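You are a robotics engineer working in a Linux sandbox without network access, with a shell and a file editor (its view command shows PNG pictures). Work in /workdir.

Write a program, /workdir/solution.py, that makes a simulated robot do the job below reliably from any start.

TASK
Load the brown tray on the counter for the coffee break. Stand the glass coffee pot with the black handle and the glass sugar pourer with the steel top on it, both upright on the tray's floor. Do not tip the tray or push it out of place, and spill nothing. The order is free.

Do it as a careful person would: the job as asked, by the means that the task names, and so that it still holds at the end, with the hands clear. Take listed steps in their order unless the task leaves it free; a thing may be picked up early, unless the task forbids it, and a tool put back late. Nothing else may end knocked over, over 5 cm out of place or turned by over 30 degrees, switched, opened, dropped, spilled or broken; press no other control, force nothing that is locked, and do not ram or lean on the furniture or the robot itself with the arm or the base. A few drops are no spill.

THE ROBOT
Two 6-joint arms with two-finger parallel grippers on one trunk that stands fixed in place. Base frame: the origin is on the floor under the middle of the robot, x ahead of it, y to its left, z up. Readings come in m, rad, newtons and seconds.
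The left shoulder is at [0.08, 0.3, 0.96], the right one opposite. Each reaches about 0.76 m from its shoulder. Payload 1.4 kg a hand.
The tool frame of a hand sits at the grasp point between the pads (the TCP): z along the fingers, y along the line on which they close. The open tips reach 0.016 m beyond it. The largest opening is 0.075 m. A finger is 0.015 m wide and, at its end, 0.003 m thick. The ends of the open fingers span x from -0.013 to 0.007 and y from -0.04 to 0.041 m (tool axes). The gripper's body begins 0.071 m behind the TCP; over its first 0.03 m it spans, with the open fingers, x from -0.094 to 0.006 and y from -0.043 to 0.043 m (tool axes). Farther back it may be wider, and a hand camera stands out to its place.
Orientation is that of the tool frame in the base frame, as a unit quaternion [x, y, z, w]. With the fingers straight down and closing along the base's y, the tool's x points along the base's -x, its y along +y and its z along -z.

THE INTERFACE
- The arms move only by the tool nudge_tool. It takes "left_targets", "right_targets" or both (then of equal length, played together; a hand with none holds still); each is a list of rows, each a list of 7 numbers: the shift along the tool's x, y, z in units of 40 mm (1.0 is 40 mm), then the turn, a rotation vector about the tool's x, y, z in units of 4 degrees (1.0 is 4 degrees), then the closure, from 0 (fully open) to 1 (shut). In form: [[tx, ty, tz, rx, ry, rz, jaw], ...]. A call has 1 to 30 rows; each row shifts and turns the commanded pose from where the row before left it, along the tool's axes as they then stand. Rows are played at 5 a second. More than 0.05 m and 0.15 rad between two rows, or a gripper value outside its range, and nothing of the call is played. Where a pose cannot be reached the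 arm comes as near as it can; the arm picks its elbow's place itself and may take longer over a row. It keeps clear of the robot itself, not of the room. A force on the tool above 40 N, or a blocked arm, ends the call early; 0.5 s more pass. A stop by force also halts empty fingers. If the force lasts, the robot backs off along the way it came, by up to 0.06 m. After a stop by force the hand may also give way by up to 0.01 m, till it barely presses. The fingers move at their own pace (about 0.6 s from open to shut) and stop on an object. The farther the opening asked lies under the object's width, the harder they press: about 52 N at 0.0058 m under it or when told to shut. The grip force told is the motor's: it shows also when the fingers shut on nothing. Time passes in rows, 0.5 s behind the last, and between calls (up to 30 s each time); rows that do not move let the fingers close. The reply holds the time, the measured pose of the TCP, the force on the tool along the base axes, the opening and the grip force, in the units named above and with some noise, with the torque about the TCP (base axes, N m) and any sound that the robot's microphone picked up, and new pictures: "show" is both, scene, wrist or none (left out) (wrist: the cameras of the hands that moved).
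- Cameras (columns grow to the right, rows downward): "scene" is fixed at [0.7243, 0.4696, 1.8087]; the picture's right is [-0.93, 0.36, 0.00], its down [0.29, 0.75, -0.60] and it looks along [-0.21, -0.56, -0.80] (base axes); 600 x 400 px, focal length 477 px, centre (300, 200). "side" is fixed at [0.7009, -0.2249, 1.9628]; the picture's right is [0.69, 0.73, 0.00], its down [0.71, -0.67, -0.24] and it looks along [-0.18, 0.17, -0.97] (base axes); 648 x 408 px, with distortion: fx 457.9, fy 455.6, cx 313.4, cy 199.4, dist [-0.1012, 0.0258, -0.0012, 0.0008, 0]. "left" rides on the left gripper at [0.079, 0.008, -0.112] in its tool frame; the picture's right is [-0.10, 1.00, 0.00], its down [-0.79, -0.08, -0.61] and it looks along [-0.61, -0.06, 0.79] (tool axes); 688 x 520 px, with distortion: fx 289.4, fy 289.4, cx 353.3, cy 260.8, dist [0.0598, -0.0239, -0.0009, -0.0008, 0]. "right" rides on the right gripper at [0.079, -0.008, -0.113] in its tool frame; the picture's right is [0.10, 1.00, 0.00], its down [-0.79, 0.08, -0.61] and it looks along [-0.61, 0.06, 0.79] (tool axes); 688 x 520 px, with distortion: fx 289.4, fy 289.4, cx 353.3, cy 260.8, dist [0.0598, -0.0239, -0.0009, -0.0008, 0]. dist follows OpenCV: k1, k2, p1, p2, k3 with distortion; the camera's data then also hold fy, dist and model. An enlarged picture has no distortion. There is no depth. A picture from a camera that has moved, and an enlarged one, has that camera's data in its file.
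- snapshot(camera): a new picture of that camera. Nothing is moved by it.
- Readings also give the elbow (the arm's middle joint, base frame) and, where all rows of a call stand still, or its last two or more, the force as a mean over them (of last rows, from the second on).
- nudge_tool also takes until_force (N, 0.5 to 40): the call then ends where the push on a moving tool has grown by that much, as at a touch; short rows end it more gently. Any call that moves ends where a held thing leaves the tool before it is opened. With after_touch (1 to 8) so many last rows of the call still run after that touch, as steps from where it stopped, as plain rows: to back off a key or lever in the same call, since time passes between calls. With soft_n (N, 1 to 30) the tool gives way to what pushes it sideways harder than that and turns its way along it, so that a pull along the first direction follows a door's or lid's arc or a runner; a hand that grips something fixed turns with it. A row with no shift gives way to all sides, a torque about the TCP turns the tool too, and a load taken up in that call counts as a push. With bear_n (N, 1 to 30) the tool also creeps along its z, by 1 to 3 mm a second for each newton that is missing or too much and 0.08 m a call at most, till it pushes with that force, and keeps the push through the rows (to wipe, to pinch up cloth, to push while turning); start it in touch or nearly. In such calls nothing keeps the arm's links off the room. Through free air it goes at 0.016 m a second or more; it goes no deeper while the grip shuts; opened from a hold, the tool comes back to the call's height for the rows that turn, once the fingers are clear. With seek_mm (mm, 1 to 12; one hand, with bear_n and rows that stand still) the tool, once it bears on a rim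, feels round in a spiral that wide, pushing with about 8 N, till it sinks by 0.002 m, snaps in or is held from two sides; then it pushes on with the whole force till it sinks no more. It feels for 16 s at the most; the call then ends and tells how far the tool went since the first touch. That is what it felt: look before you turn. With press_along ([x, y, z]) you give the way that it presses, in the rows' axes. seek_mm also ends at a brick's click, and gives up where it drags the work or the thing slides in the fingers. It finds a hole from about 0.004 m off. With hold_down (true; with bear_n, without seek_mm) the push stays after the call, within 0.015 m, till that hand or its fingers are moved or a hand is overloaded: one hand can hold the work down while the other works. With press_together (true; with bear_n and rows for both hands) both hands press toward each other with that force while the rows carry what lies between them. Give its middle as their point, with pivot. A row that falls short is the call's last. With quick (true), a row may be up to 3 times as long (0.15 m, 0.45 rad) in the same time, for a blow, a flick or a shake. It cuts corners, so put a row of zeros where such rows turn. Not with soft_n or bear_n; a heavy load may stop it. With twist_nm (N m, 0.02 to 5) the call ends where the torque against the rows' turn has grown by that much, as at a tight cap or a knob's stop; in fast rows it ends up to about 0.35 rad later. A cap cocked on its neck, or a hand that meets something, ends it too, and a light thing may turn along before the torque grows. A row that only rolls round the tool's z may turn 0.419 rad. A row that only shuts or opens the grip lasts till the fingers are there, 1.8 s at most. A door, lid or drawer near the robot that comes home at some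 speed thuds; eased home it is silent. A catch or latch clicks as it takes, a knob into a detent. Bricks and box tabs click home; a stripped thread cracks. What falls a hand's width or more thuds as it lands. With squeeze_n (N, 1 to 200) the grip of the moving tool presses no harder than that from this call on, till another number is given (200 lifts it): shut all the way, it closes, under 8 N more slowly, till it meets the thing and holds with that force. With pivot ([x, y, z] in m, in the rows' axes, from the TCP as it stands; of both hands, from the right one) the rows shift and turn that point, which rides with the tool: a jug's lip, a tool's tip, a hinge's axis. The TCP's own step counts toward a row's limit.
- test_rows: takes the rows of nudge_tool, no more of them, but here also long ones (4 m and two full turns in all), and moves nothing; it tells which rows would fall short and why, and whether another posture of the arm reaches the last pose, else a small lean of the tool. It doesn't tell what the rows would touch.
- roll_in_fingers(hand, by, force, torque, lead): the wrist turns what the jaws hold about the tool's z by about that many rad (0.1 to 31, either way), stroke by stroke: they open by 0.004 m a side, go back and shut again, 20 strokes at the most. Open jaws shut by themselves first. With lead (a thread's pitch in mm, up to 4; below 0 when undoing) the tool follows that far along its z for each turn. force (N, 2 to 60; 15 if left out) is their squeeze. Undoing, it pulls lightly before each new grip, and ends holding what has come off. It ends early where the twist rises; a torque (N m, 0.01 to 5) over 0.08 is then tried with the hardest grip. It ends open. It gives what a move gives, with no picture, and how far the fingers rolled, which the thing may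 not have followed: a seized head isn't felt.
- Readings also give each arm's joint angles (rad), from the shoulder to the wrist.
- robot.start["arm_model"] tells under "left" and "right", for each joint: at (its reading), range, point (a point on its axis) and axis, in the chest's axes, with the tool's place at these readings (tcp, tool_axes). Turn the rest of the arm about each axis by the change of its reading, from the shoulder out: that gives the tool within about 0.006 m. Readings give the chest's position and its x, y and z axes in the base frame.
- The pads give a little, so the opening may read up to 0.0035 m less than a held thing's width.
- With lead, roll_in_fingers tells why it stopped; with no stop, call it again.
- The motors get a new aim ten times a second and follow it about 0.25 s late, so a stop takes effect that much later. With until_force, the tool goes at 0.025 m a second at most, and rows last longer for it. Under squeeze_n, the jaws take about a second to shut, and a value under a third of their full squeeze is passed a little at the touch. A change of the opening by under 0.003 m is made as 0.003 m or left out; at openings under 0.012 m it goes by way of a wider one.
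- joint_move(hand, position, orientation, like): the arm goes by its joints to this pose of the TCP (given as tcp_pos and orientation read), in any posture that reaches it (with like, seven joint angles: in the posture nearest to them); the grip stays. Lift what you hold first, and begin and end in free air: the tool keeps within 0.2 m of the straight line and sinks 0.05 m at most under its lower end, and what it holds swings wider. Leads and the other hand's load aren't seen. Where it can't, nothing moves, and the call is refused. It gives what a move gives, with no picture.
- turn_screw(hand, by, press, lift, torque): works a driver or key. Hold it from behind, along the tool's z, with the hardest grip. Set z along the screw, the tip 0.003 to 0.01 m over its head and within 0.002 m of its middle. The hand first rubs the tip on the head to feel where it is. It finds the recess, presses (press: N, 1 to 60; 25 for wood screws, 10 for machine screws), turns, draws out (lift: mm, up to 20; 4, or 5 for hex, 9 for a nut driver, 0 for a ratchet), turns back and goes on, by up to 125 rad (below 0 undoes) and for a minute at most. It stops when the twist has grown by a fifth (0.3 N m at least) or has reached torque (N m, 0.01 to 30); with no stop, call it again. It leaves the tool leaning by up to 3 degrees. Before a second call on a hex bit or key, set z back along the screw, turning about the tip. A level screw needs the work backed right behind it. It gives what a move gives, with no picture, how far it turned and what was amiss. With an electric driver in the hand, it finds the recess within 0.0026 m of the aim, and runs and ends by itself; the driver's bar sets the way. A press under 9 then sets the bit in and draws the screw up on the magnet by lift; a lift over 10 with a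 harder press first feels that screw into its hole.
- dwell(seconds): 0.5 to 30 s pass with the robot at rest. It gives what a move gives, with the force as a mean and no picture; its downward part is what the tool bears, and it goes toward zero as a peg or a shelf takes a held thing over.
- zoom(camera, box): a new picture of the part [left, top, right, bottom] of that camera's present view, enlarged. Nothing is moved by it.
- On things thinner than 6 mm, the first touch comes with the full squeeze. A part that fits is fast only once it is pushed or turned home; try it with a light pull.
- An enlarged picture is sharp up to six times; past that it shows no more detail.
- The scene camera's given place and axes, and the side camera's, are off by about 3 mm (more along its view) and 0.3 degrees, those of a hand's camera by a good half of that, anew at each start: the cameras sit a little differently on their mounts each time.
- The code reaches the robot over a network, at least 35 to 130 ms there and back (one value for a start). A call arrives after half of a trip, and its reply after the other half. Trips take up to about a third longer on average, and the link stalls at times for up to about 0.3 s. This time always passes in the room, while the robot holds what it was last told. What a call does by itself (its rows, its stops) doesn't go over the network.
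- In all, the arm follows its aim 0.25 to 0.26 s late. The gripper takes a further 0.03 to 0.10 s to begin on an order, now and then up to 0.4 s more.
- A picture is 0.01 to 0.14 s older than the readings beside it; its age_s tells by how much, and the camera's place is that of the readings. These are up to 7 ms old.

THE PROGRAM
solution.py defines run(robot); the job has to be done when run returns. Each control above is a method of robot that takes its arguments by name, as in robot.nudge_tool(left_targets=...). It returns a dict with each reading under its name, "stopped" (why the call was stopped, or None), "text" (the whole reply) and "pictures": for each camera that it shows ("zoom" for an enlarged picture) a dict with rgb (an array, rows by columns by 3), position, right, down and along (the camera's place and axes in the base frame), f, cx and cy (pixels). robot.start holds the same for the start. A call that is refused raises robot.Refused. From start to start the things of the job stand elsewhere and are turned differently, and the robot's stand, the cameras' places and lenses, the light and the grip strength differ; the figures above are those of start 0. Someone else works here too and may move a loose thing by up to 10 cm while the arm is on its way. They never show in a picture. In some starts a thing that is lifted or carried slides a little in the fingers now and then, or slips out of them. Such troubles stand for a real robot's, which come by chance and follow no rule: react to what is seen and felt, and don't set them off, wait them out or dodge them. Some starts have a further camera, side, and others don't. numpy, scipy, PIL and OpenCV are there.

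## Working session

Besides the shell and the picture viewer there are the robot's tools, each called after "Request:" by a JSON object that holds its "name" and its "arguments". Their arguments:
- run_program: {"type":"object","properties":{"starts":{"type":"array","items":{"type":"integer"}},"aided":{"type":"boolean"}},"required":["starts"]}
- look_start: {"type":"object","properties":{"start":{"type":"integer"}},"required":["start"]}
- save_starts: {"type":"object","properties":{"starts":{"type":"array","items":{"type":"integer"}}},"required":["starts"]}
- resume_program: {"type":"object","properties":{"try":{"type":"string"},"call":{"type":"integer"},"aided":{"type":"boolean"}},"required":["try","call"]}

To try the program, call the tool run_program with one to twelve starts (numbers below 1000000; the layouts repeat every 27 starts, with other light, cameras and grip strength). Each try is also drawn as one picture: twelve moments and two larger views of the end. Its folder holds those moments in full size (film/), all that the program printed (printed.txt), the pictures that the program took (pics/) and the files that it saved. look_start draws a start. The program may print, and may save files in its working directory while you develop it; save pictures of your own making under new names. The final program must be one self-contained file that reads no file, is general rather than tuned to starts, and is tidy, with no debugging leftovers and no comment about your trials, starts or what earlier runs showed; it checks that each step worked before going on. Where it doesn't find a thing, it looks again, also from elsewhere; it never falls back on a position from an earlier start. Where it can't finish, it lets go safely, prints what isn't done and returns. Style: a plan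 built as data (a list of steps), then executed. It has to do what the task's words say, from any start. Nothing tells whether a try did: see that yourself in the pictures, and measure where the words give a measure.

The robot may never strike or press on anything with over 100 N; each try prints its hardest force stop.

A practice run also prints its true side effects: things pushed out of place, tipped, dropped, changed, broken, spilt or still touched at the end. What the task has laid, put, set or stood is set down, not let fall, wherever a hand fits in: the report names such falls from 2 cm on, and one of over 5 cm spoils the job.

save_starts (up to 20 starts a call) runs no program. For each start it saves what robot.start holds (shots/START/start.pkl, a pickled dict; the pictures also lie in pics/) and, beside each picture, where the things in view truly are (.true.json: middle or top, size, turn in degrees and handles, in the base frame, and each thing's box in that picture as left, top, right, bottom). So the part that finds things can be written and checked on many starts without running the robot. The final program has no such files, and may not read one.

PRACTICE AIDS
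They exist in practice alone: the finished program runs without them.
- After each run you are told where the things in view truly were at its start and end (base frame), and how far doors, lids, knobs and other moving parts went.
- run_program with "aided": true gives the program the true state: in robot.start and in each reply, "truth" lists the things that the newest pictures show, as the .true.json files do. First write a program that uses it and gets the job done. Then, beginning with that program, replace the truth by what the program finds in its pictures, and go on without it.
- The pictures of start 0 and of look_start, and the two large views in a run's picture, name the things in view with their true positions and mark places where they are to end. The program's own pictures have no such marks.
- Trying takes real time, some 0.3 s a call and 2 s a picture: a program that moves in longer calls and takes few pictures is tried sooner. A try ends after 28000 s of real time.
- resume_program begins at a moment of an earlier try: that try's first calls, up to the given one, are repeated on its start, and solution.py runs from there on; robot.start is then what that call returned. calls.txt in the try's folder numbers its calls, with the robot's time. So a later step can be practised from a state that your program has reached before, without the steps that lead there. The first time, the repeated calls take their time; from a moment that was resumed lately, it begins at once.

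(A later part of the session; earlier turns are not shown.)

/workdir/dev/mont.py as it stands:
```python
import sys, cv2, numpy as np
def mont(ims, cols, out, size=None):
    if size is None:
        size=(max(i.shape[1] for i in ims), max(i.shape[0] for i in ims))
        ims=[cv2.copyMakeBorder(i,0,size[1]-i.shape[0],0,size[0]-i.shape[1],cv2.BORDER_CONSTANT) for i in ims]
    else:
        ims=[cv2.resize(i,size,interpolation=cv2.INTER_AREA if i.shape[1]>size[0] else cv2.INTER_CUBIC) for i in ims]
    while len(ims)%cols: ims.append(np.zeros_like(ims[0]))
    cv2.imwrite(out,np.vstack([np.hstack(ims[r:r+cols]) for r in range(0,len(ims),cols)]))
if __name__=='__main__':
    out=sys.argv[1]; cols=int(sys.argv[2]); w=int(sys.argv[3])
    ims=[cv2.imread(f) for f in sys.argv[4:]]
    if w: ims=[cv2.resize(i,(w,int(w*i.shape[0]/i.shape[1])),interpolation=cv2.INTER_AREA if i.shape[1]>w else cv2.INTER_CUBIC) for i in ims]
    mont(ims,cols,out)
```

Request:
{"name": "run_program", "arguments": {"starts": [10], "aided": true}}

```text
start 10: the program ran to its end; ended at 44 s after 29 calls; force stops 0; side effects: none; picture: runs/006_start10/film.png
truly, at the start (base frame, m): glass carafe middle [0.602, 0.19, 0.982], turned 180.0 degrees; fruit tray middle [0.611, -0.092, 0.925], turned 4.0 degrees; sugar pourer middle [0.567, -0.274, 0.977], turned -53.0 degrees; dishwasher cancel key middle [0.474, -0.036, 0.826], slid to -0.0 (shut 0.0, open 0.002)
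truly, at the end (base frame, m): glass carafe middle [0.605, 0.184, 0.982], turned -176.0 degrees; fruit tray middle [0.611, -0.092, 0.925], turned 4.0 degrees; sugar pourer middle [0.619, -0.325, 0.977], turned -55.0 degrees; dishwasher start key middle [0.474, -0.106, 0.826], slid to -0.0 (shut 0.0, open 0.002); vanilla coffee pod middle [0.848, -0.226, 1.024], turned -148.0 degrees; morning roast coffee pod middle [0.848, -0.226, 1.147], turned -149.0 degrees; morning roast coffee pod middle [0.848, -0.226, 1.208], turned -148.0 degrees; caramel coffee pod middle [0.894, -0.197, 1.085], turned -148.0 degrees
truly, parts that move: dishwasher cancel key slides from 0 (shut) to 2 (open) mm: -0 at the start, -0 to -0 on the way, -0 at the end; carafe brewer lid turns from 0 (shut) to 75 (open) degrees: -0 at the start, -0 to -0 on the way, -0 at the end; carafe brewer twelve oz key slides from 0 (shut) to 2 (open) mm: -0 at the start, -0 to -0 on the way, -0 at the end; carafe brewer sixteen oz key slides from 0 (shut) to 2 (open) mm: -0 at the start, -0 to -0 on the way, -0 at the end; carafe brewer twenty-two oz key slides from 0 (shut) to 2 (open) mm: -0 at the start, -0 to -0 on the way, -0 at the end; pod brewer lid turns from 0 (shut) to 75 (open) degrees: -0 at the start, -0 to -0 on the way, -0 at the end; pod brewer six oz key slides from 0 (shut) to 2 (open) mm: -0 at the start, -0 to -0 on the way, -0 at the end; pod carousel rack turns from 0 (shut) to 360 (open) degrees: -0 at the start, -0 to -0 on the way, -0 at the end
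.58, 0.192, 0.997], -178.0, 13, [0.907, 1.088], [[0.508, 0.189, 1.022]])
down       t=22.6 p=[0.5435 0.1886 1.0332] err(mm)=[ 2.5 -1.4 10.2] rot=[-0.4 -1.5 -0.1] F=[ 3.7 -2.3  3.2] M=[0.1, -0.09, 0.04] w=0.0175 g=56.2 
     TRUE glass carafe ([0.602, 0.186, 0.988], -179.0, 5, [0.908, 1.067], [[0.527, 0.184, 1.002]])
grip       t=24.6 p=[0.5416 0.1895 1.0278] err(mm)=[ 0.6 -0.5  4.8] rot=[-0.4 -0.7 -0.1] F=[ 1.  -0.8  1.5] M=[0.02, 0.0, 0.03] w=0.0745 g=0.1 
     TRUE glass carafe ([0.605, 0.184, 0.982], -176.0, 0, [0.91, 1.053], [[0.53, 0.178, 0.99]])
back       t=26.1 p=[0.4442 0.1893 1.0256] err(mm)=[ 3.2 -0.7  2.6] rot=[-0.2 -0.5 -0.1] F=[ 0.1  1.9 -1. ] M=[-0.02, -0.09, -0.1] w=0.0745 g=0.1 
far        t=27.1 p=[ 0.4225 -0.2829  1.0149] err(mm)=[-4.7 -1.7 -5.1] rot=[-0.   0.7  0.1] F=[-3.7 -1.  -1.2] M=[-0.01, 0.14, 0.04] w=0.075 g=0.1 
pre        t=28.3 p=[ 0.4922 -0.2793  0.9964] err(mm)=[-4.9 -1.7 -3.6] rot=[-0.1  0.6 -0. ] F=[-3.7 -0.1 -0.8] M=[-0.04, 0.09, 0.01] w=0.075 g=0.1 
in         t=30.6 p=[ 0.5697 -0.2747  1.0003] err(mm)=[-1.3 -0.9  0.3] rot=[ 0.  -0.2  0.1] F=[-5.2 -1.2 -2. ] M=[0.0, -0.06, 0.02] w=0.075 g=0.1 
     TRUE sugar pourer ([0.619, -0.325, 0.977], -55.0, 0, [0.91, 1.045], None)
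grip       t=32.6 p=[ 0.5698 -0.2746  1.0012] err(mm)=[-1.2 -0.8  1.2] rot=[-0.1 -0.3  0.1] F=[-1.7 -0.7  0. ] M=[0.04, 0.02, 0.0] w=0.0 g=38.9 
     TRUE sugar pourer ([0.619, -0.325, 0.977], -55.0, 0, [0.91, 1.045], None)
lift       t=34.6 p=[ 0.5714 -0.276   1.0497] err(mm)=[  0.4  -2.2 -10.3] rot=[-0.1  1.1 -0. ] F=[-2.9  0.4 -4.1] M=[-0.03, -0.15, 0.01] w=0.0 g=38.9 
     TRUE sugar pourer ([0.619, -0.325, 0.977], -55.0, 0, [0.91, 1.045], None)
grip       t=38.2 p=[ 0.5715 -0.2752  1.0503] err(mm)=[ 0.5 -1.4 -9.7] rot=[-0.1  1.   0.1] F=[-0.3 -0.4 -2.6] M=[0.0, -0.07, 0.02] w=0.0 g=38.5 
     TRUE sugar pourer ([0.619, -0.325, 0.977], -55.0, 0, [0.91, 1.045], None)
down       t=40.3 p=[ 0.5709 -0.275   1.0059] err(mm)=[-0.1 -1.2  5.9] rot=[ 0.  -0.2  0.1] F=[ 0.8 -0.1  2.9] M=[0.0, 0.07, 0.0] w=0.0 g=38.5 
     TRUE sugar pourer ([0.619, -0.325, 0.977], -55.0, 0, [0.91, 1.045], None)
grip       t=42.5 p=[ 0.5707 -0.2745  1.0058] err(mm)=[-0.3 -0.7  5.8] rot=[ 0.  -0.3  0.1] F=[-0.7  0.   0.4] M=[0.02, 0.05, 0.05] w=0.0747 g=0.1 
     TRUE sugar pourer ([0.619, -0.325, 0.977], -55.0, 0, [0.91, 1.045], None)
back       t=43.9 p=[ 0.474  -0.2788  1.0018] err(mm)=[2.9 0.1 1.8] rot=[ 0.  -0.4  0.1] F=[6.5 0.2 0.6] M=[-0.01, -0.11, 0.03] w=0.0747 g=0.0
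```

```bash
cd /workdir; head -20 runs/006_start10/printed.txt;  python3 dev/mont.py view/a.png 4 480 $(ls runs/006_start10/pics/*.png | grep -v /000_ | sed -n '2,9p;13,16p'); ls runs/006_start10/pics/*.png | xargs -n1 basename | tr '\n' ' '
```

```text
up         t=1.6 p=[0.3555 0.3024 1.0008] err(mm)=[-1.4  0.2 -4.4] rot=[0.  0.8 0. ] F=[-0.6  0.2 -2.1] M=[0.04, -0.02, 0.0] w=0.075 g=0.0 
tilt       t=4.2 p=[0.3799 0.3018 1.0312] err(mm)=[-0.1 -0.4  1.2] rot=[ 0.1  0.2 -0.1] F=[ 2.4 -0.7  2.1] M=[0.03, 0.11, 0.01] w=0.075 g=0.1 
up         t=5.8 p=[ 0.2648 -0.3024  1.0005] err(mm)=[-0.8 -0.3 -3.8] rot=[ 0.   0.7 -0.1] F=[-0.5 -0.4 -2.2] M=[0.01, -0.02, 0.02] w=0.075 g=0.0 
tilt       t=8.6 p=[ 0.3805 -0.3022  1.03  ] err(mm)=[ 0.5 -0.1  0. ] rot=[-0.1  0.4  0.1] F=[4.2 1.6 4.1] M=[0.03, 0.15, -0.06] w=0.075 g=0.1 
far        t=10.2 p=[0.4216 0.1921 1.0162] err(mm)=[-4.4  2.1 -3.8] rot=[ 0.5  0.8 -0.2] F=[-3.5  3.6 -2.7] M=[0.08, 0.13, -0.07] w=0.075 g=0.1 
pre        t=11.2 p=[0.4718 0.191  1.0172] err(mm)=[-4.2  1.  -2.8] rot=[0.1 0.6 0.1] F=[-5.4  1.1 -2.1] M=[0.04, 0.08, 0.07] w=0.075 g=0.0 
     TRUE glass carafe ([0.602, 0.19, 0.982], 180.0, 0, [0.91, 1.053], [[0.526, 0.19, 0.99]])
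in         t=12.9 p=[0.5376 0.1903 1.0219] err(mm)=[-3.4  0.3 -1.1] rot=[-0.1  0.3  0.1] F=[-7.2  1.2 -2.1] M=[0.03, 0.03, 0.02] w=0.075 g=0.0 
grip       t=14.9 p=[0.5387 0.1901 1.0231] err(mm)=[-2.3  0.1  0.1] rot=[0.  0.2 0.2] F=[-4.5  1.1  0.4] M=[0.04, -0.06, 0.06] w=0.0177 g=55.8 
     TRUE glass carafe ([0.601, 0.189, 0.982], -178.0, 0, [0.91, 1.054], [[0.526, 0.187, 0.99]])
lift       t=16.9 p=[0.5289 0.1924 1.0524] err(mm)=[-12.1   2.4 -30.6] rot=[ 1.6  5.9 -0.2] F=[-7.1  2.2 -7.9] M=[-0.03, 0.01, 0.03] w=0.0175 g=55.9 
     TRUE glass carafe ([0.58, 0.192, 0.997], -178.0, 12, [0.907, 1.087], [[0.508, 0.189, 1.021]])
grip       t=20.6 p=[0.5291 0.1925 1.0529] err(mm)=[-11.9   2.5 -30.1] rot=[ 1.6  5.9 -0.2] F=[-4.4  1.6 -5.9] M=[0.0, 0.08, -0.01] w=0.0175 g=56.3 
     TRUE glass carafe ([0.58, 0.192, 0.997], -178.0, 13, [0.907, 1.088], [[0.508, 0.189, 1.022]])
down       t=22.6 p=[0.5435 0.1886 1.0332] err(mm)=[ 2.5 -1.4 10.2] rot=[-0.4 -1.5 -0.1] F=[ 3.7 -2.3  3.2] M=[0.1, -0.09, 0.04] w=0.0175 g=56.2 
     TRUE glass carafe ([0.602, 0.186, 0.988], -179.0, 5, [0.908, 1.067], [[0.527, 0.184, 1.002]])
grip       t=24.6 p=[0.5416 0.1895 1.0278] err(mm)=[ 0.6 -0.5  4.8] rot=[-0.4 -0.7 -0.1] F=[ 1.  -0.8  1.5] M=[0.02, 0.0, 0.03] w=0.0745 g=0.1 
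     TRUE glass carafe ([0.605, 0.184, 0.982], -176.0, 0, [0.91, 1.053], [[0.53, 0.178, 0.99]])
back       t=26.1 p=[0.4442 0.1893 1.0256] err(mm)=[ 3.2 -0.7  2.6] rot=[-0.2 -0.5 -0.1] F=[ 0.1  1.9 -1. ] M=[-0.02, -0.09, -0.1] w=0.0745 g=0.1 
far        t=27.1 p=[ 0.4225 -0.2829  1.0149] err(mm)=[-4.7 -1.7 -5.1] rot=[-0.   0.7  0.1] F=[-3.7 -1.  -1.2] M=[-0.01, 0.14, 0.04] w=0.075 g=0.1 
000_left.png 000_right.png 000_scene.png 000_side.png 006_scene.png 008_left.png 009_zoom.png 010_left.png 011_left.png 013_zoom.png 014_left.png 015_zoom.png 016_left.png 018_left.png 019_left.png 022_scene.png 024_right.png 025_zoom.png 026_right.png 027_right.png 029_zoom.png 030_right.png 031_right.png 033_right.png 034_right.png 
```

View /workdir/view/a.png

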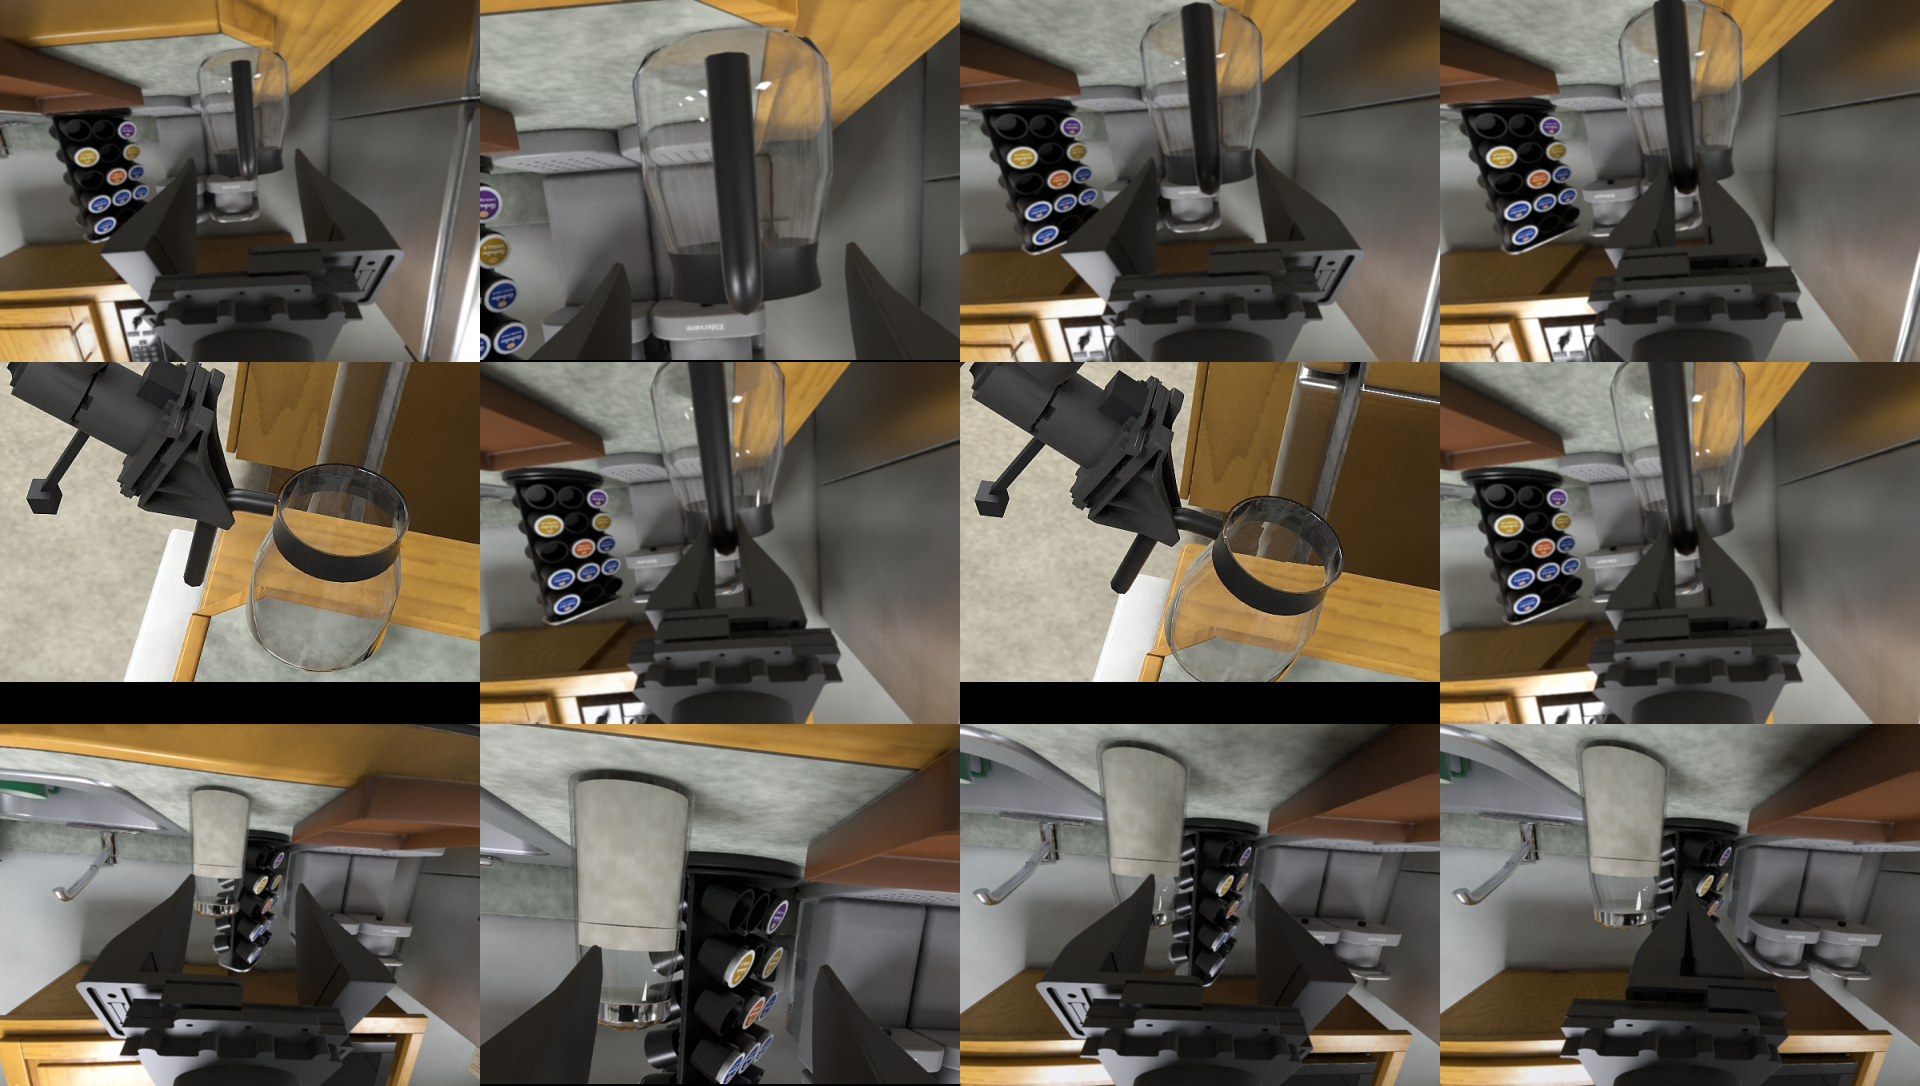

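```bash
cd /workdir; cat > dev/cam.py <<'E'
import numpy as np, json, cv2
def load(path):
    d=json.load(open(path.replace('.png','.json')))
    d={k:(np.array(v) if isinstance(v,list) else v) for k,v in d.items()}
    d['rgb']=cv2.imread(path)[:,:,::-1].copy()
    return d
def proj(p,X):
    R=np.array([p['right'],p['down'],p['along']]); c=(np.asarray(X)-p['position'])@R.T
    x=c[...,:2]/c[...,2:]
    if 'dist' in p:
        k1,k2,p1,p2,k3=p['dist']; a,b=x[...,0],x[...,1]; r=a*a+b*b; s=1+k1*r+k2*r*r+k3*r**3
        x=np.stack([a*s+2*p1*a*b+p2*(r+2*a*a),b*s+p1*(r+2*b*b)+2*p2*a*b],-1)
    return x*[p['f'],p.get('fy',p['f'])]+[p['cx'],p['cy']]
E
cat > dev/rect.py <<'E'
# re-project a picture on a vertical plane through a point, with a mm grid, to read profiles off
import sys; sys.path.insert(0,'dev')
from cam import *
from mont import mont
def rect(path,o,u,v,ur,vr,s=4):
    p=load(path); U,V=np.meshgrid(np.arange(ur[0]*s,ur[1]*s)/s,np.arange(vr[1]*s,vr[0]*s,-1)/s)
    X=np.array(o)+U[...,None]*1e-3*np.array(u)+V[...,None]*1e-3*np.array(v)
    m=(proj(p,X)-.5).astype(np.float32); im=cv2.remap(p['rgb'][:,:,::-1].copy(),m[...,0],m[...,1],cv2.INTER_CUBIC)
    im=(255*(im/255.)**.7).astype(np.uint8); g=im.copy()
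    for a in range(ur[0],ur[1],10):
        cv2.line(g,((a-ur[0])*s,0),((a-ur[0])*s,9999),(0,255,0),1)
    for b in range(vr[0],vr[1],10):
        cv2.line(g,(0,(vr[1]-b)*s),(9999,(vr[1]-b)*s),(0,255,0),1)
    im=cv2.addWeighted(im,.75,g,.25,0)
    for a in range(ur[0],ur[1],20): cv2.putText(im,str(a),((a-ur[0])*s,12),0,.4,(0,0,255),1)
    for b in range(vr[0],vr[1],10): cv2.putText(im,str(b),(0,(vr[1]-b)*s),0,.4,(0,0,255),1)
    return im
if __name__=='__main__':
    a=rect('runs/004_start5/pics/001_zoom.png',[.632,.14,.91],[-1,0,0],[0,0,1],(-80,140),(-20,200))
    b=rect('runs/004_start10/pics/001_zoom.png',[.632,.19,.91],[-1,0,0],[0,0,1],(-80,140),(-20,200))
    mont([a,b],2,'view/a.png')
    a=rect('runs/006_start10/pics/009_zoom.png',[.632,.19,.91],[0,-1,0],[0,0,1],(-80,80),(-40,180))
    b=rect('runs/006_start10/pics/025_zoom.png',[.619,-.325,.91],[0,-1,0],[0,0,1],(-80,80),(-40,180))
    mont([a,b],2,'view/b.png')
E
python3 dev/rect.py
```

```text
(no output)
```

View /workdir/view/a.png

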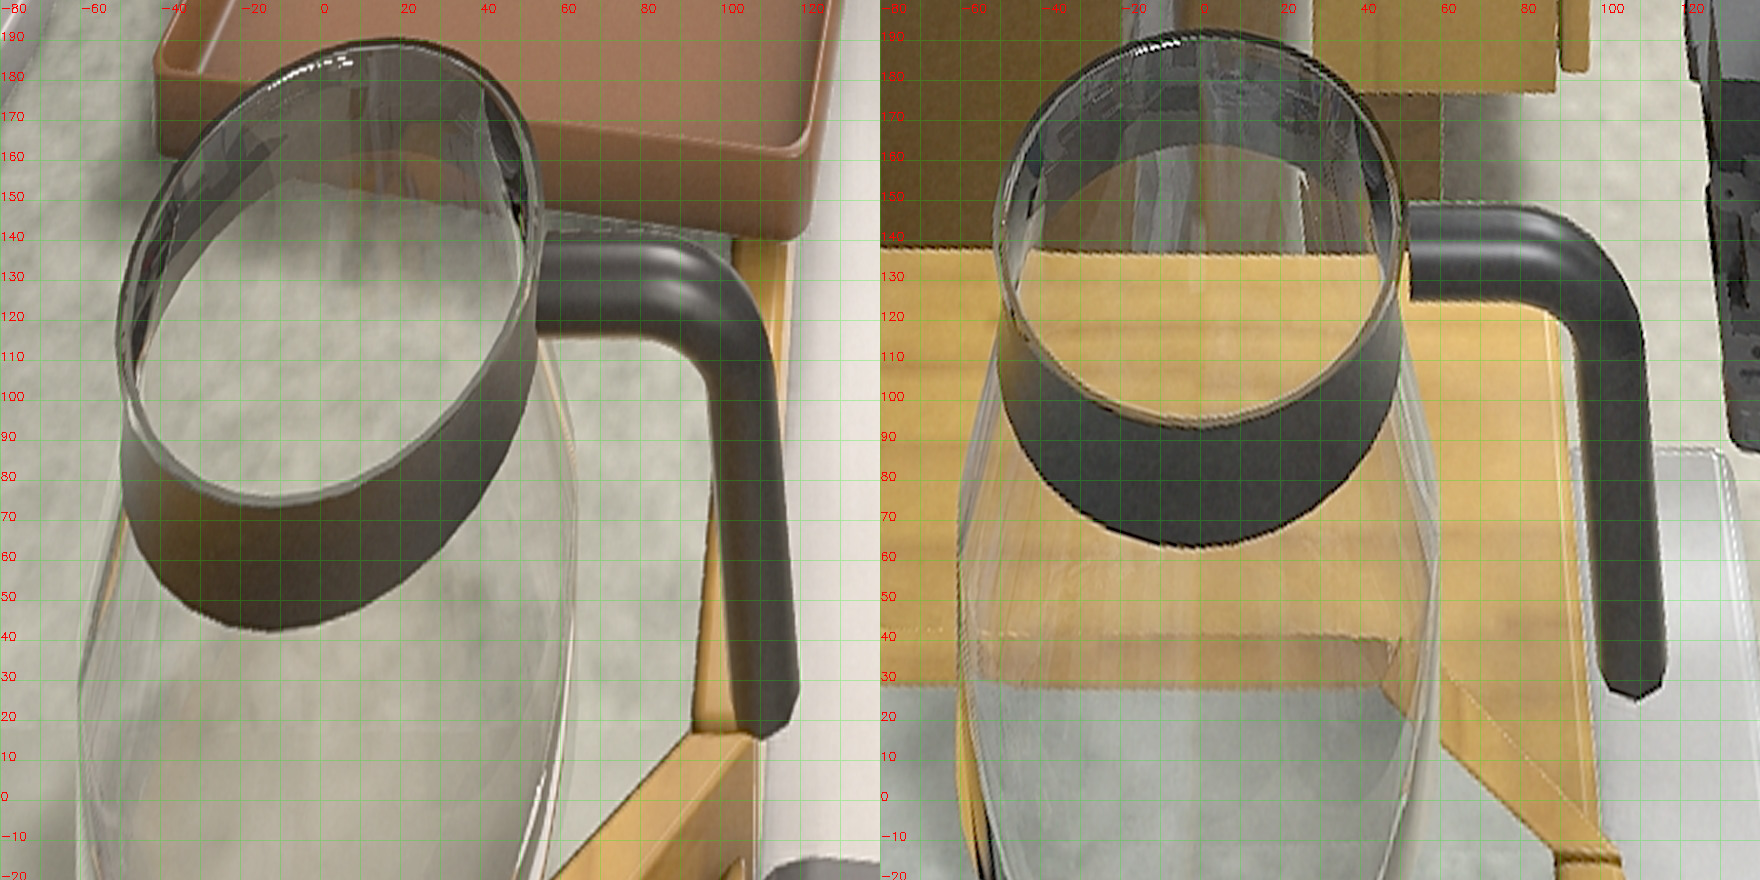

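View /workdir/view/b.png

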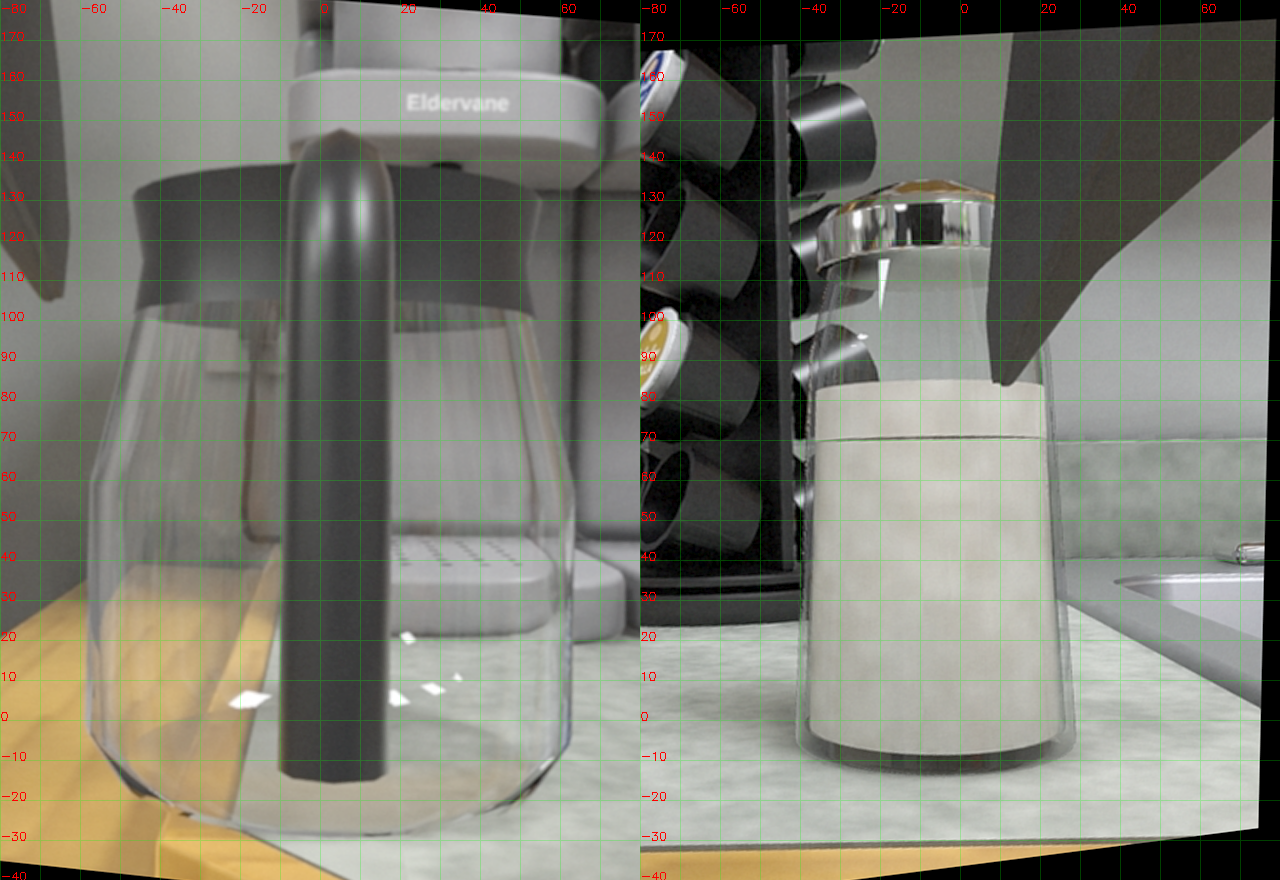

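```bash
cd /workdir; cat > dev/vision.py <<'E'
import cv2
import numpy as np
from scipy.spatial.transform import Rotation

# ---------------------------------------------------------------- geometry

UP = np.array([0.0, 0.0, 1.0])


def turn(vector):
    return Rotation.from_rotvec(vector).as_matrix()


def turn_of(matrix):
    return Rotation.from_matrix(matrix).as_rotvec()


def unit(v):
    return v / (np.linalg.norm(v, axis=-1, keepdims=True) + 1e-12)


def radial(angle):
    return np.stack([np.cos(angle), np.sin(angle), np.zeros_like(angle)], -1)


class Pose:
    """A rigid frame: its origin and its axes (as columns)."""

    def __init__(self, at, axes):
        self.at, self.axes = np.array(at, float), np.array(axes, float)

    def __matmul__(self, other):
        return Pose(self.place(other.at), self.axes @ other.axes)

    def inverse(self):
        return Pose(-self.at @ self.axes, self.axes.T)

    def place(self, points):
        return np.asarray(points) @ self.axes.T + self.at

    def moved(self, shift, twist=(0, 0, 0)):
        return Pose(self.at + shift, turn(twist) @ self.axes)

    def offset(self, other):
        """The shift and twist that lead from `other` to this frame."""
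        return np.r_[self.at - other.at, turn_of(self.axes @ other.axes.T)]

    @property
    def yaw(self):
        return np.arctan2(self.axes[1, 0], self.axes[0, 0])

    @property
    def lean(self):
        return np.arccos(np.clip(self.axes[2, 2], -1, 1))


def standing(x, y, z, yaw=0.0):
    return Pose([x, y, z], turn(UP * yaw))


# ---------------------------------------------------------------- shapes
# A shape has its origin in the middle of its foot. Its outline, as seen from `eye`, is an array
# of edge samples: point, tangent, way into the thing, and the change of colour along that way.

ANY = np.zeros(3)
DARK = -np.ones(3) / 3
PALE = np.ones(3) / 3
BROWN = np.array([1.2, -1.0, -0.6])


def edges(points, tangents, inward, contrast):
    return np.stack(np.broadcast_arrays(points, tangents, inward, contrast), 1)


def ring(radius, height, count, eye, contrast=ANY, inward=None):
    """Samples of a level circle, and which of them face the eye."""
    out = radial((np.arange(count) + 0.5) * 2 * np.pi / count)
    points = out * radius + UP * height
    facing = ((eye - points) * out).sum(1) > 0
    return edges(points, np.cross(UP, out), -out if inward is None else inward, contrast), facing


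def flanks(low, high, count, eye, contrast=ANY):
    """The two silhouette lines of a cone between two (radius, height) pairs."""
    slope = (high[0] - low[0]) / (high[1] - low[1])
    cosine = (low[0] + slope * (eye[2] - low[1])) / max(np.hypot(*eye[:2]), 1e-6)
    if abs(cosine) > 0.95:
        return np.zeros((0, 4, 3))
    out = radial(np.arctan2(eye[1], eye[0]) + np.repeat([1, -1], count) * np.arccos(cosine))
    share = np.tile((np.arange(count) + 0.5) / count, 2)[:, None]
    profile = np.array(low) + share * np.subtract(high, low)
    return edges(out * profile[:, :1] + UP * profile[:, 1:], out * slope + UP, -out, contrast)


COLLAR_LOW, COLLAR_WAIST, COLLAR_TOP, COLLAR_WALL = (0.0495, 0.113), (0.048, 0.126), (0.051, 0.143), 0.004
TUBE = 0.0085
HANDLE = np.array([[0.052, 0, 0.132], [0.080, 0, 0.132], [0.088, 0, 0.1305], [0.095, 0, 0.126],
                   [0.100, 0, 0.119], [0.1025, 0, 0.110], [0.108, 0, 0.030]])


def spine(line, count):
    run = np.r_[0, np.cumsum(np.linalg.norm(np.diff(line, axis=0), axis=1))]
    at = np.linspace(0, run[-1], count + 1)
    knots = np.stack([np.interp(at, run, column) for column in line.T], 1)
    return (knots[1:] + knots[:-1]) / 2, unit(np.diff(knots, axis=0))


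def collar_outline(eye):
    parts = [flanks(COLLAR_LOW, COLLAR_WAIST, 3, eye, DARK), flanks(COLLAR_WAIST, COLLAR_TOP, 3, eye, DARK)]
    for (radius, height), way in ((COLLAR_TOP, -1), (COLLAR_LOW, 1)):
        samples, facing = ring(radius, height, 48, eye, DARK)
        inner = facing == ((eye[2] - height) * way < 0)
        samples[inner, 0] += COLLAR_WALL * samples[inner, 2]
        samples[inner, 2] *= -1
        samples[:, 2] = 0.1 * samples[:, 2] + way * UP
        parts.append(samples[~behind_collar(samples[:, 0], eye, 0.01)])
    return np.concatenate(parts)


def behind_collar(points, eye, beyond):
    """Whether the sight line through each point meets the collar farther than `beyond` from it."""
    ray = unit(eye - points)
    a, b = (ray[:, :2] ** 2).sum(1) + 1e-9, (points[:, :2] * ray[:, :2]).sum(1)
    root = b * b - a * ((points[:, :2] ** 2).sum(1) - COLLAR_WAIST[0] ** 2)
    run = (-b[:, None] + np.sqrt(np.abs(root))[:, None] * [-1, 1]) / a[:, None]
    height = points[:, 2:] + run * ray[:, 2:]
    inside = (height > COLLAR_LOW[1] - 0.001) & (height < COLLAR_TOP[1] + 0.001) & (np.abs(run) > beyond)
    return (root > 0) & inside.any(1)


def pot_outline(eye):
    middle, along = spine(HANDLE, 28)
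    side = unit(np.cross(along, eye - middle))
    handle = np.concatenate([edges(middle + way * TUBE * side, along, -way * side, DARK) for way in (1, -1)])
    tip, facing = ring(TUBE, 0.0, 10, eye - HANDLE[-1], DARK, UP)
    tip[:, 0] += HANDLE[-1]
    handle = np.concatenate([handle, tip[facing == (eye[2] > HANDLE[-1, 2])]])
    samples = np.concatenate([collar_outline(eye), handle[~behind_collar(handle[:, 0], eye, 0.0)]])
    ray = unit(eye - samples[:, 0])
    gaps = np.linalg.norm(np.cross(middle[:-1] - samples[:, :1], ray[:, None]), axis=2)
    return samples[gaps.min(1) > 0.9 * TUBE]


GLASS_LOW, GLASS_HIGH = (0.034, 0.004), (0.029, 0.09)
SUGAR_LOW, SUGAR_TOP = (0.031, 0.006), (0.028, 0.082)
CAP_LOW, CAP_HIGH, CAP_TOP, CAP_HOLE = (0.0275, 0.113), (0.0275, 0.124), (0.014, 0.135), (0.004, 0.135)


def pourer_outline(eye):
    parts = [flanks(GLASS_LOW, GLASS_HIGH, 12, eye), flanks(SUGAR_LOW, SUGAR_TOP, 12, eye),
             flanks(CAP_LOW, CAP_HIGH, 2, eye)]
    for circle in (SUGAR_LOW, SUGAR_TOP, CAP_LOW):
        samples, facing = ring(*circle, 28, eye)
        parts.append(samples[facing])
    samples, facing = ring(*CAP_HIGH, 36, eye)
    if eye[2] > 0.3:
        parts += [samples, ring(*CAP_TOP, 16, eye)[0], ring(*CAP_HOLE, 8, eye, DARK)[0]]
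    else:
        parts.append(samples[facing])
    return np.concatenate(parts)


TRAY_HALF, TRAY_HEIGHT, TRAY_WALL, TRAY_FLOOR = np.array([0.11, 0.10]), 0.03, 0.004, 0.007


def tray_outline(eye):
    parts = []
    for index, out in enumerate(radial(np.arange(4) * np.pi / 2)):
        along = np.cross(UP, out)
        half, length = TRAY_HALF[index % 2], TRAY_HALF[1 - index % 2] - 0.012
        line = out * half + np.linspace(-length, length, 22)[:, None] * along
        if eye @ out > half:
            parts.append(edges(line, along, UP - out, BROWN))
        else:
            parts.append(edges(line + UP * TRAY_HEIGHT, along, -UP - out, BROWN))
    return np.concatenate(parts)


# ---------------------------------------------------------------- pictures

class View:
    """A picture with its camera, ready for matching edges."""

    def __init__(self, picture, blur=1.0):
        self.camera = Pose(picture["position"], np.array([picture[k] for k in ("right", "down", "along")]).T)
        self.focal = np.array([picture["f"], picture.get("fy", picture["f"])])
        self.centre = np.array([picture["cx"], picture["cy"]]) - 0.5
        self.dist = np.array(picture.get("dist", np.zeros(5)))
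        self.rgb = np.asarray(picture["rgb"])
        self.size = np.array(self.rgb.shape[1::-1])
        self.hidden = np.zeros(self.rgb.shape[:2], np.uint8)
        shade = cv2.GaussianBlur(np.log(self.rgb.astype(np.float32) + 20), (0, 0), blur)
        self.slopes = [cv2.Sobel(shade, cv2.CV_32F, *order) * blur / 8 for order in ((1, 0), (0, 1))]
        self.maps = {}

    def project(self, points):
        local = (points - self.camera.at) @ self.camera.axes
        x, y = np.moveaxis(local[..., :2] / np.maximum(local[..., 2:], 0.01), -1, 0)
        k1, k2, p1, p2, k3 = self.dist
        r = np.minimum(x * x + y * y, 2.5)
        scale = 1 + r * (k1 + r * (k2 + r * k3))
        bent = [x * scale + 2 * p1 * x * y + p2 * (r + 2 * x * x), y * scale + p1 * (r + 2 * y * y) + 2 * p2 * x * y]
        return np.stack(bent, -1) * self.focal + self.centre

    def ray(self, pixel):
        matrix = np.array([[self.focal[0], 0, self.centre[0]], [0, self.focal[1], self.centre[1]], [0, 0, 1]])
        flat = cv2.undistortPoints(np.reshape(pixel, (1, 1, 2)).astype(float), matrix, self.dist).ravel()
        return unit(self.camera.axes @ np.r_[flat, 1])

    def hide(self, points):
        hull = cv2.convexHull(np.clip(self.project(points), -5000, 5000).astype(np.int32))
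        cv2.fillConvexPoly(self.hidden, hull, 1)

    def shows(self, pixels):
        inside = ((pixels > 2) & (pixels < self.size - 3)).all(-1)
        column, row = np.moveaxis(np.clip(pixels, 0, self.size - 1).astype(int), -1, 0)
        return inside & (self.hidden[row, column] == 0)

    def trace(self, outline, pose):
        """The outline's samples, their pixels and their inward normals in the picture."""
        samples = outline(pose.inverse().place(self.camera.at))
        pixels = self.project(pose.place(samples[:, 0]))
        along, inward = (self.project(pose.place(samples[:, 0] + 1e-4 * samples[:, k])) - pixels for k in (1, 2))
        normals = unit(along[:, ::-1] * [1, -1])
        return samples, pixels, normals * np.where((normals * inward).sum(1) < 0, -1, 1)[:, None]


def edge_strength(slopes, normals, contrast):
    """How steeply the colour changes along the normals as it should, and how much that is like an edge."""
    across = slopes[0] * normals[..., :1] + slopes[1] * normals[..., 1:]
    along = slopes[1] * normals[..., :1] - slopes[0] * normals[..., 1:]
    known = np.abs(contrast).sum(-1) > 0
    wanted = np.where(known, np.maximum((across * contrast).sum(-1), 0), np.sqrt((across ** 2).mean(-1)))
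    stray = np.where(known, (along * contrast).sum(-1) ** 2, (along ** 2).mean(-1))
    return wanted, wanted ** 2 / (wanted ** 2 + 6 * stray + 0.02 ** 2)


WAYS = 24


def likeness_maps(view, contrast):
    """For each direction of the normal, how much each pixel is like such an edge, above its surroundings."""
    key = tuple(contrast)
    if key not in view.maps:
        maps = []
        for normal in radial(np.arange(WAYS) * 2 * np.pi / WAYS)[:, :2].astype(np.float32):
            like = edge_strength(view.slopes, normal, contrast.astype(np.float32))[1]
            maps.append((like - 0.7 * cv2.blur(like, (15, 15))) * (view.hidden == 0))
        view.maps[key] = np.pad(np.array(maps, np.float32), ((0, 0), (1, 1), (1, 1)))
    return view.maps[key]


def slide(view, outline, pose, reach, stride=1):
    """Slides the outline over the picture; gives the best score and the shift in pixels."""
    samples, pixels, normals = view.trace(outline, pose)
    ways = np.round(np.arctan2(normals[:, 1], normals[:, 0]) * WAYS / (2 * np.pi)).astype(int) % WAYS
    shifts = np.arange(-reach, reach + 1, stride)
    columns, rows = (np.clip(np.round(pixels[:, k, None]).astype(int) + shifts + 1, 0, view.size[k] + 1) for k in (0, 1))
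    score = np.zeros((len(shifts), len(shifts)))
    for contrast in np.unique(samples[:, 3], axis=0):
        pick = (samples[:, 3] == contrast).all(1)
        score += likeness_maps(view, contrast)[ways[pick, None, None], rows[pick, :, None], columns[pick, None, :]].sum(0)
    row, column = np.unravel_index(score.argmax(), score.shape)
    return score[row, column] / len(samples), np.array([shifts[column], shifts[row]])


def slid(view, outline, pose, reach, level, stride=1):
    """The best score and pose near `pose`: at the same height if `level`, else at the same distance."""
    middle = pose.place(UP * 0.07)
    distance = np.linalg.norm(middle - view.camera.at)
    score, shift = slide(view, outline, pose, int(np.ceil(reach * view.focal[0] / distance)), stride)
    ray = view.ray(view.project(middle) + shift)
    run = (middle[2] - view.camera.at[2]) / min(ray[2], -0.05) if level else distance
    return score, pose.moved(view.camera.at + run * ray - middle)


def nearest_edges(view, outline, pose, reach):
    """For each visible sample: its point, normal, the pixel of the best edge near it and how good that is."""
    samples, pixels, normals = view.trace(outline, pose)
    seen = view.shows(pixels) & view.shows(pixels - 3 * normals)
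    share = seen.mean()
    samples, pixels, normals = samples[seen], pixels[seen], normals[seen]
    if not seen.any():
        return samples[:, 0], normals, pixels, np.zeros(0), share
    steps = np.arange(-reach - 0.5, reach + 0.75, 0.5)
    grid = (pixels[:, None] + steps[:, None] * normals[:, None]).astype(np.float32)
    slopes = [cv2.remap(slope, grid[..., 0], grid[..., 1], cv2.INTER_CUBIC) for slope in view.slopes]
    steep, like = edge_strength(slopes, normals[:, None], samples[:, None, 3])
    peaks = (steep[:, 1:-1] >= steep[:, :-2]) & (steep[:, 1:-1] > steep[:, 2:])
    merit = peaks * like[:, 1:-1] * steep[:, 1:-1] ** 0.25 * np.exp(-(steps[1:-1] / reach) ** 2)
    index, best = np.arange(len(pixels)), merit.argmax(1) + 1
    before, peak, after = (steep[index, best + k] for k in (-1, 0, 1))
    fine = np.clip(0.25 * (after - before) / np.maximum(2 * peak - before - after, 1e-9), -0.25, 0.25)
    found = pixels + (steps[best] + fine)[:, None] * normals
    return samples[:, 0], normals, found, like[index, best] * (merit.max(1) > 0), share


class Fit:
    def __init__(self, pose, quality, share, spread):
        self.pose, self.quality, self.share, self.spread = pose, quality, share, spread


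def refine(view, outline, pose, prior, leeway, reaches=(5, 4, 3, 2, 2)):
    """Fits the pose to the edges. `leeway` is how far each shift and twist may stray from `prior`."""
    leeway = np.asarray(leeway, float)
    for reach in reaches:
        points, normals, found, like, share = nearest_edges(view, outline, pose, reach)
        if len(points) < 12:
            return Fit(pose, 0.0, share, leeway)

        def misses(step):
            return ((view.project(pose.moved(step[:3], step[3:]).place(points)) - found) * normals).sum(1)

        for _ in range(3):
            miss = misses(np.zeros(6))
            slope = np.stack([(misses(step) - miss) / 1e-5 for step in 1e-5 * np.eye(6)], 1)
            weight = like / (1 + (miss / (0.35 * reach)) ** 2) ** 2 / 2.0
            stiffness = slope.T @ (weight[:, None] * slope) + np.diag(leeway ** -2.0)
            step = -np.linalg.solve(stiffness, slope.T @ (weight * miss) + pose.offset(prior) / leeway ** 2)
            pose = pose.moved(step[:3], step[3:])
    quality = (like * np.exp(-(miss / 1.5) ** 2)).mean()
    return Fit(pose, quality, share, np.sqrt(np.diag(np.linalg.inv(stiffness))))
E
cat > dev/draw.py <<'E'
import cv2, numpy as np
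from vision import *
def draw(view,outline,pose,scale=1,crop=None,img=None):
    im=cv2.resize(view.rgb[:,:,::-1].copy(),None,fx=scale,fy=scale,interpolation=cv2.INTER_CUBIC) if img is None else img
    if img is None:
        cs,_=cv2.findContours(cv2.resize(view.hidden,None,fx=scale,fy=scale,interpolation=0),cv2.RETR_LIST,1); cv2.drawContours(im,cs,-1,(255,0,0),1)
    s,p,n=view.trace(outline,pose)
    for a,b in zip((p+.5)*scale-.5,n):
        if np.abs(a).max()>1e4: continue
        cv2.line(im,tuple((a*16).astype(int)),tuple(((a+3*b)*16).astype(int)),(0,0,255),1,cv2.LINE_AA,4)
        cv2.circle(im,tuple((a*16).astype(int)),16,(0,255,0),-1,cv2.LINE_AA,4)
    if crop:
        c=((p.min(0)+p.max(0))/2*scale).astype(int); im=cv2.getRectSubPix(im,(crop,crop),(float(c[0]),float(c[1])))
    return im
def true_pose(o):
    y=np.radians(o['yaw']); c=np.array(o['centre'])
    if o['name']=='glass carafe': c=c-.03*radial(np.array(y))
    return standing(c[0],c[1],o['foot_top_z'][0],y)
E
cat > dev/t1.py <<'E'
import sys; sys.path.insert(0,'dev')
from cam import load; from draw import *; from mont import mont
import json
np.set_printoptions(precision=4,suppress=True)
ims=[]
for st in (5,10):
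    T={o['name']:o for o in json.load(open(f'shots/{st}/pics/000_scene.true.json'))['things']}
    for i in range(6):
        name,out=[('glass carafe',pot_outline),('fruit tray',tray_outline),('sugar pourer',pourer_outline)][i%3]
        v=View(load(f'runs/004_start{st}/pics/00{i+1}_zoom.png'),1.5); t=true_pose(T[name])
        sc,p=slid(v,out,t,.02,True,2)
        f=refine(v,out,p,t,[.02,.02,.001,.001,.001,.1])
        print(st,name,round(sc,2),round(f.quality,2),f.pose.offset(t)*[1e3,1e3,1e3,57,57,57])
        ims.append(draw(v,out,f.pose,1.5,600))
mont(ims[:3]+ims[6:9],3,'view/a.png')
E
python3 dev/t1.py
```

```text
5 glass carafe 0.34 0.32 [-4.3505  4.4606 -0.2133  0.0006  0.0005 -0.7769]
5 fruit tray 0.4 0.51 [ 0.6664  8.6984 -0.0731  0.0027  0.0024  0.1855]
5 sugar pourer 0.24 0.35 [-2.6686  9.9906  0.0443  0.0035 -0.0034  0.5902]
5 glass carafe 0.44 0.61 [-3.579  -1.6622  0.4346 -0.0026  0.0097 -0.3619]
5 fruit tray 0.45 0.43 [-0.1812  1.8677 -0.0022  0.0011 -0.0003  0.1275]
5 sugar pourer 0.35 0.48 [-2.4246 -0.607   0.0026  0.0008  0.0003  0.0007]
10 glass carafe 0.34 0.46 [-0.3366  2.7653  0.0547 -0.0008  0.0019 -0.7562]
10 fruit tray 0.5 0.72 [ 1.6883  2.5909 -0.8623 -0.0054  0.0023  0.4606]
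10 sugar pourer 0.27 0.46 [ 2.3318 -0.0137 -0.0842 -0.0007  0.0001  0.9898]
10 glass carafe 0.39 0.5 [-5.9034  0.8405  0.0315 -0.0022 -0.002   0.4392]
10 fruit tray 0.44 0.7 [-2.7982 -1.1385  0.2352 -0.0001  0.      0.3822]
10 sugar pourer 0.3 0.39 [-2.0764  0.0729 -0.0218  0.0005  0.0032  0.0005]
```

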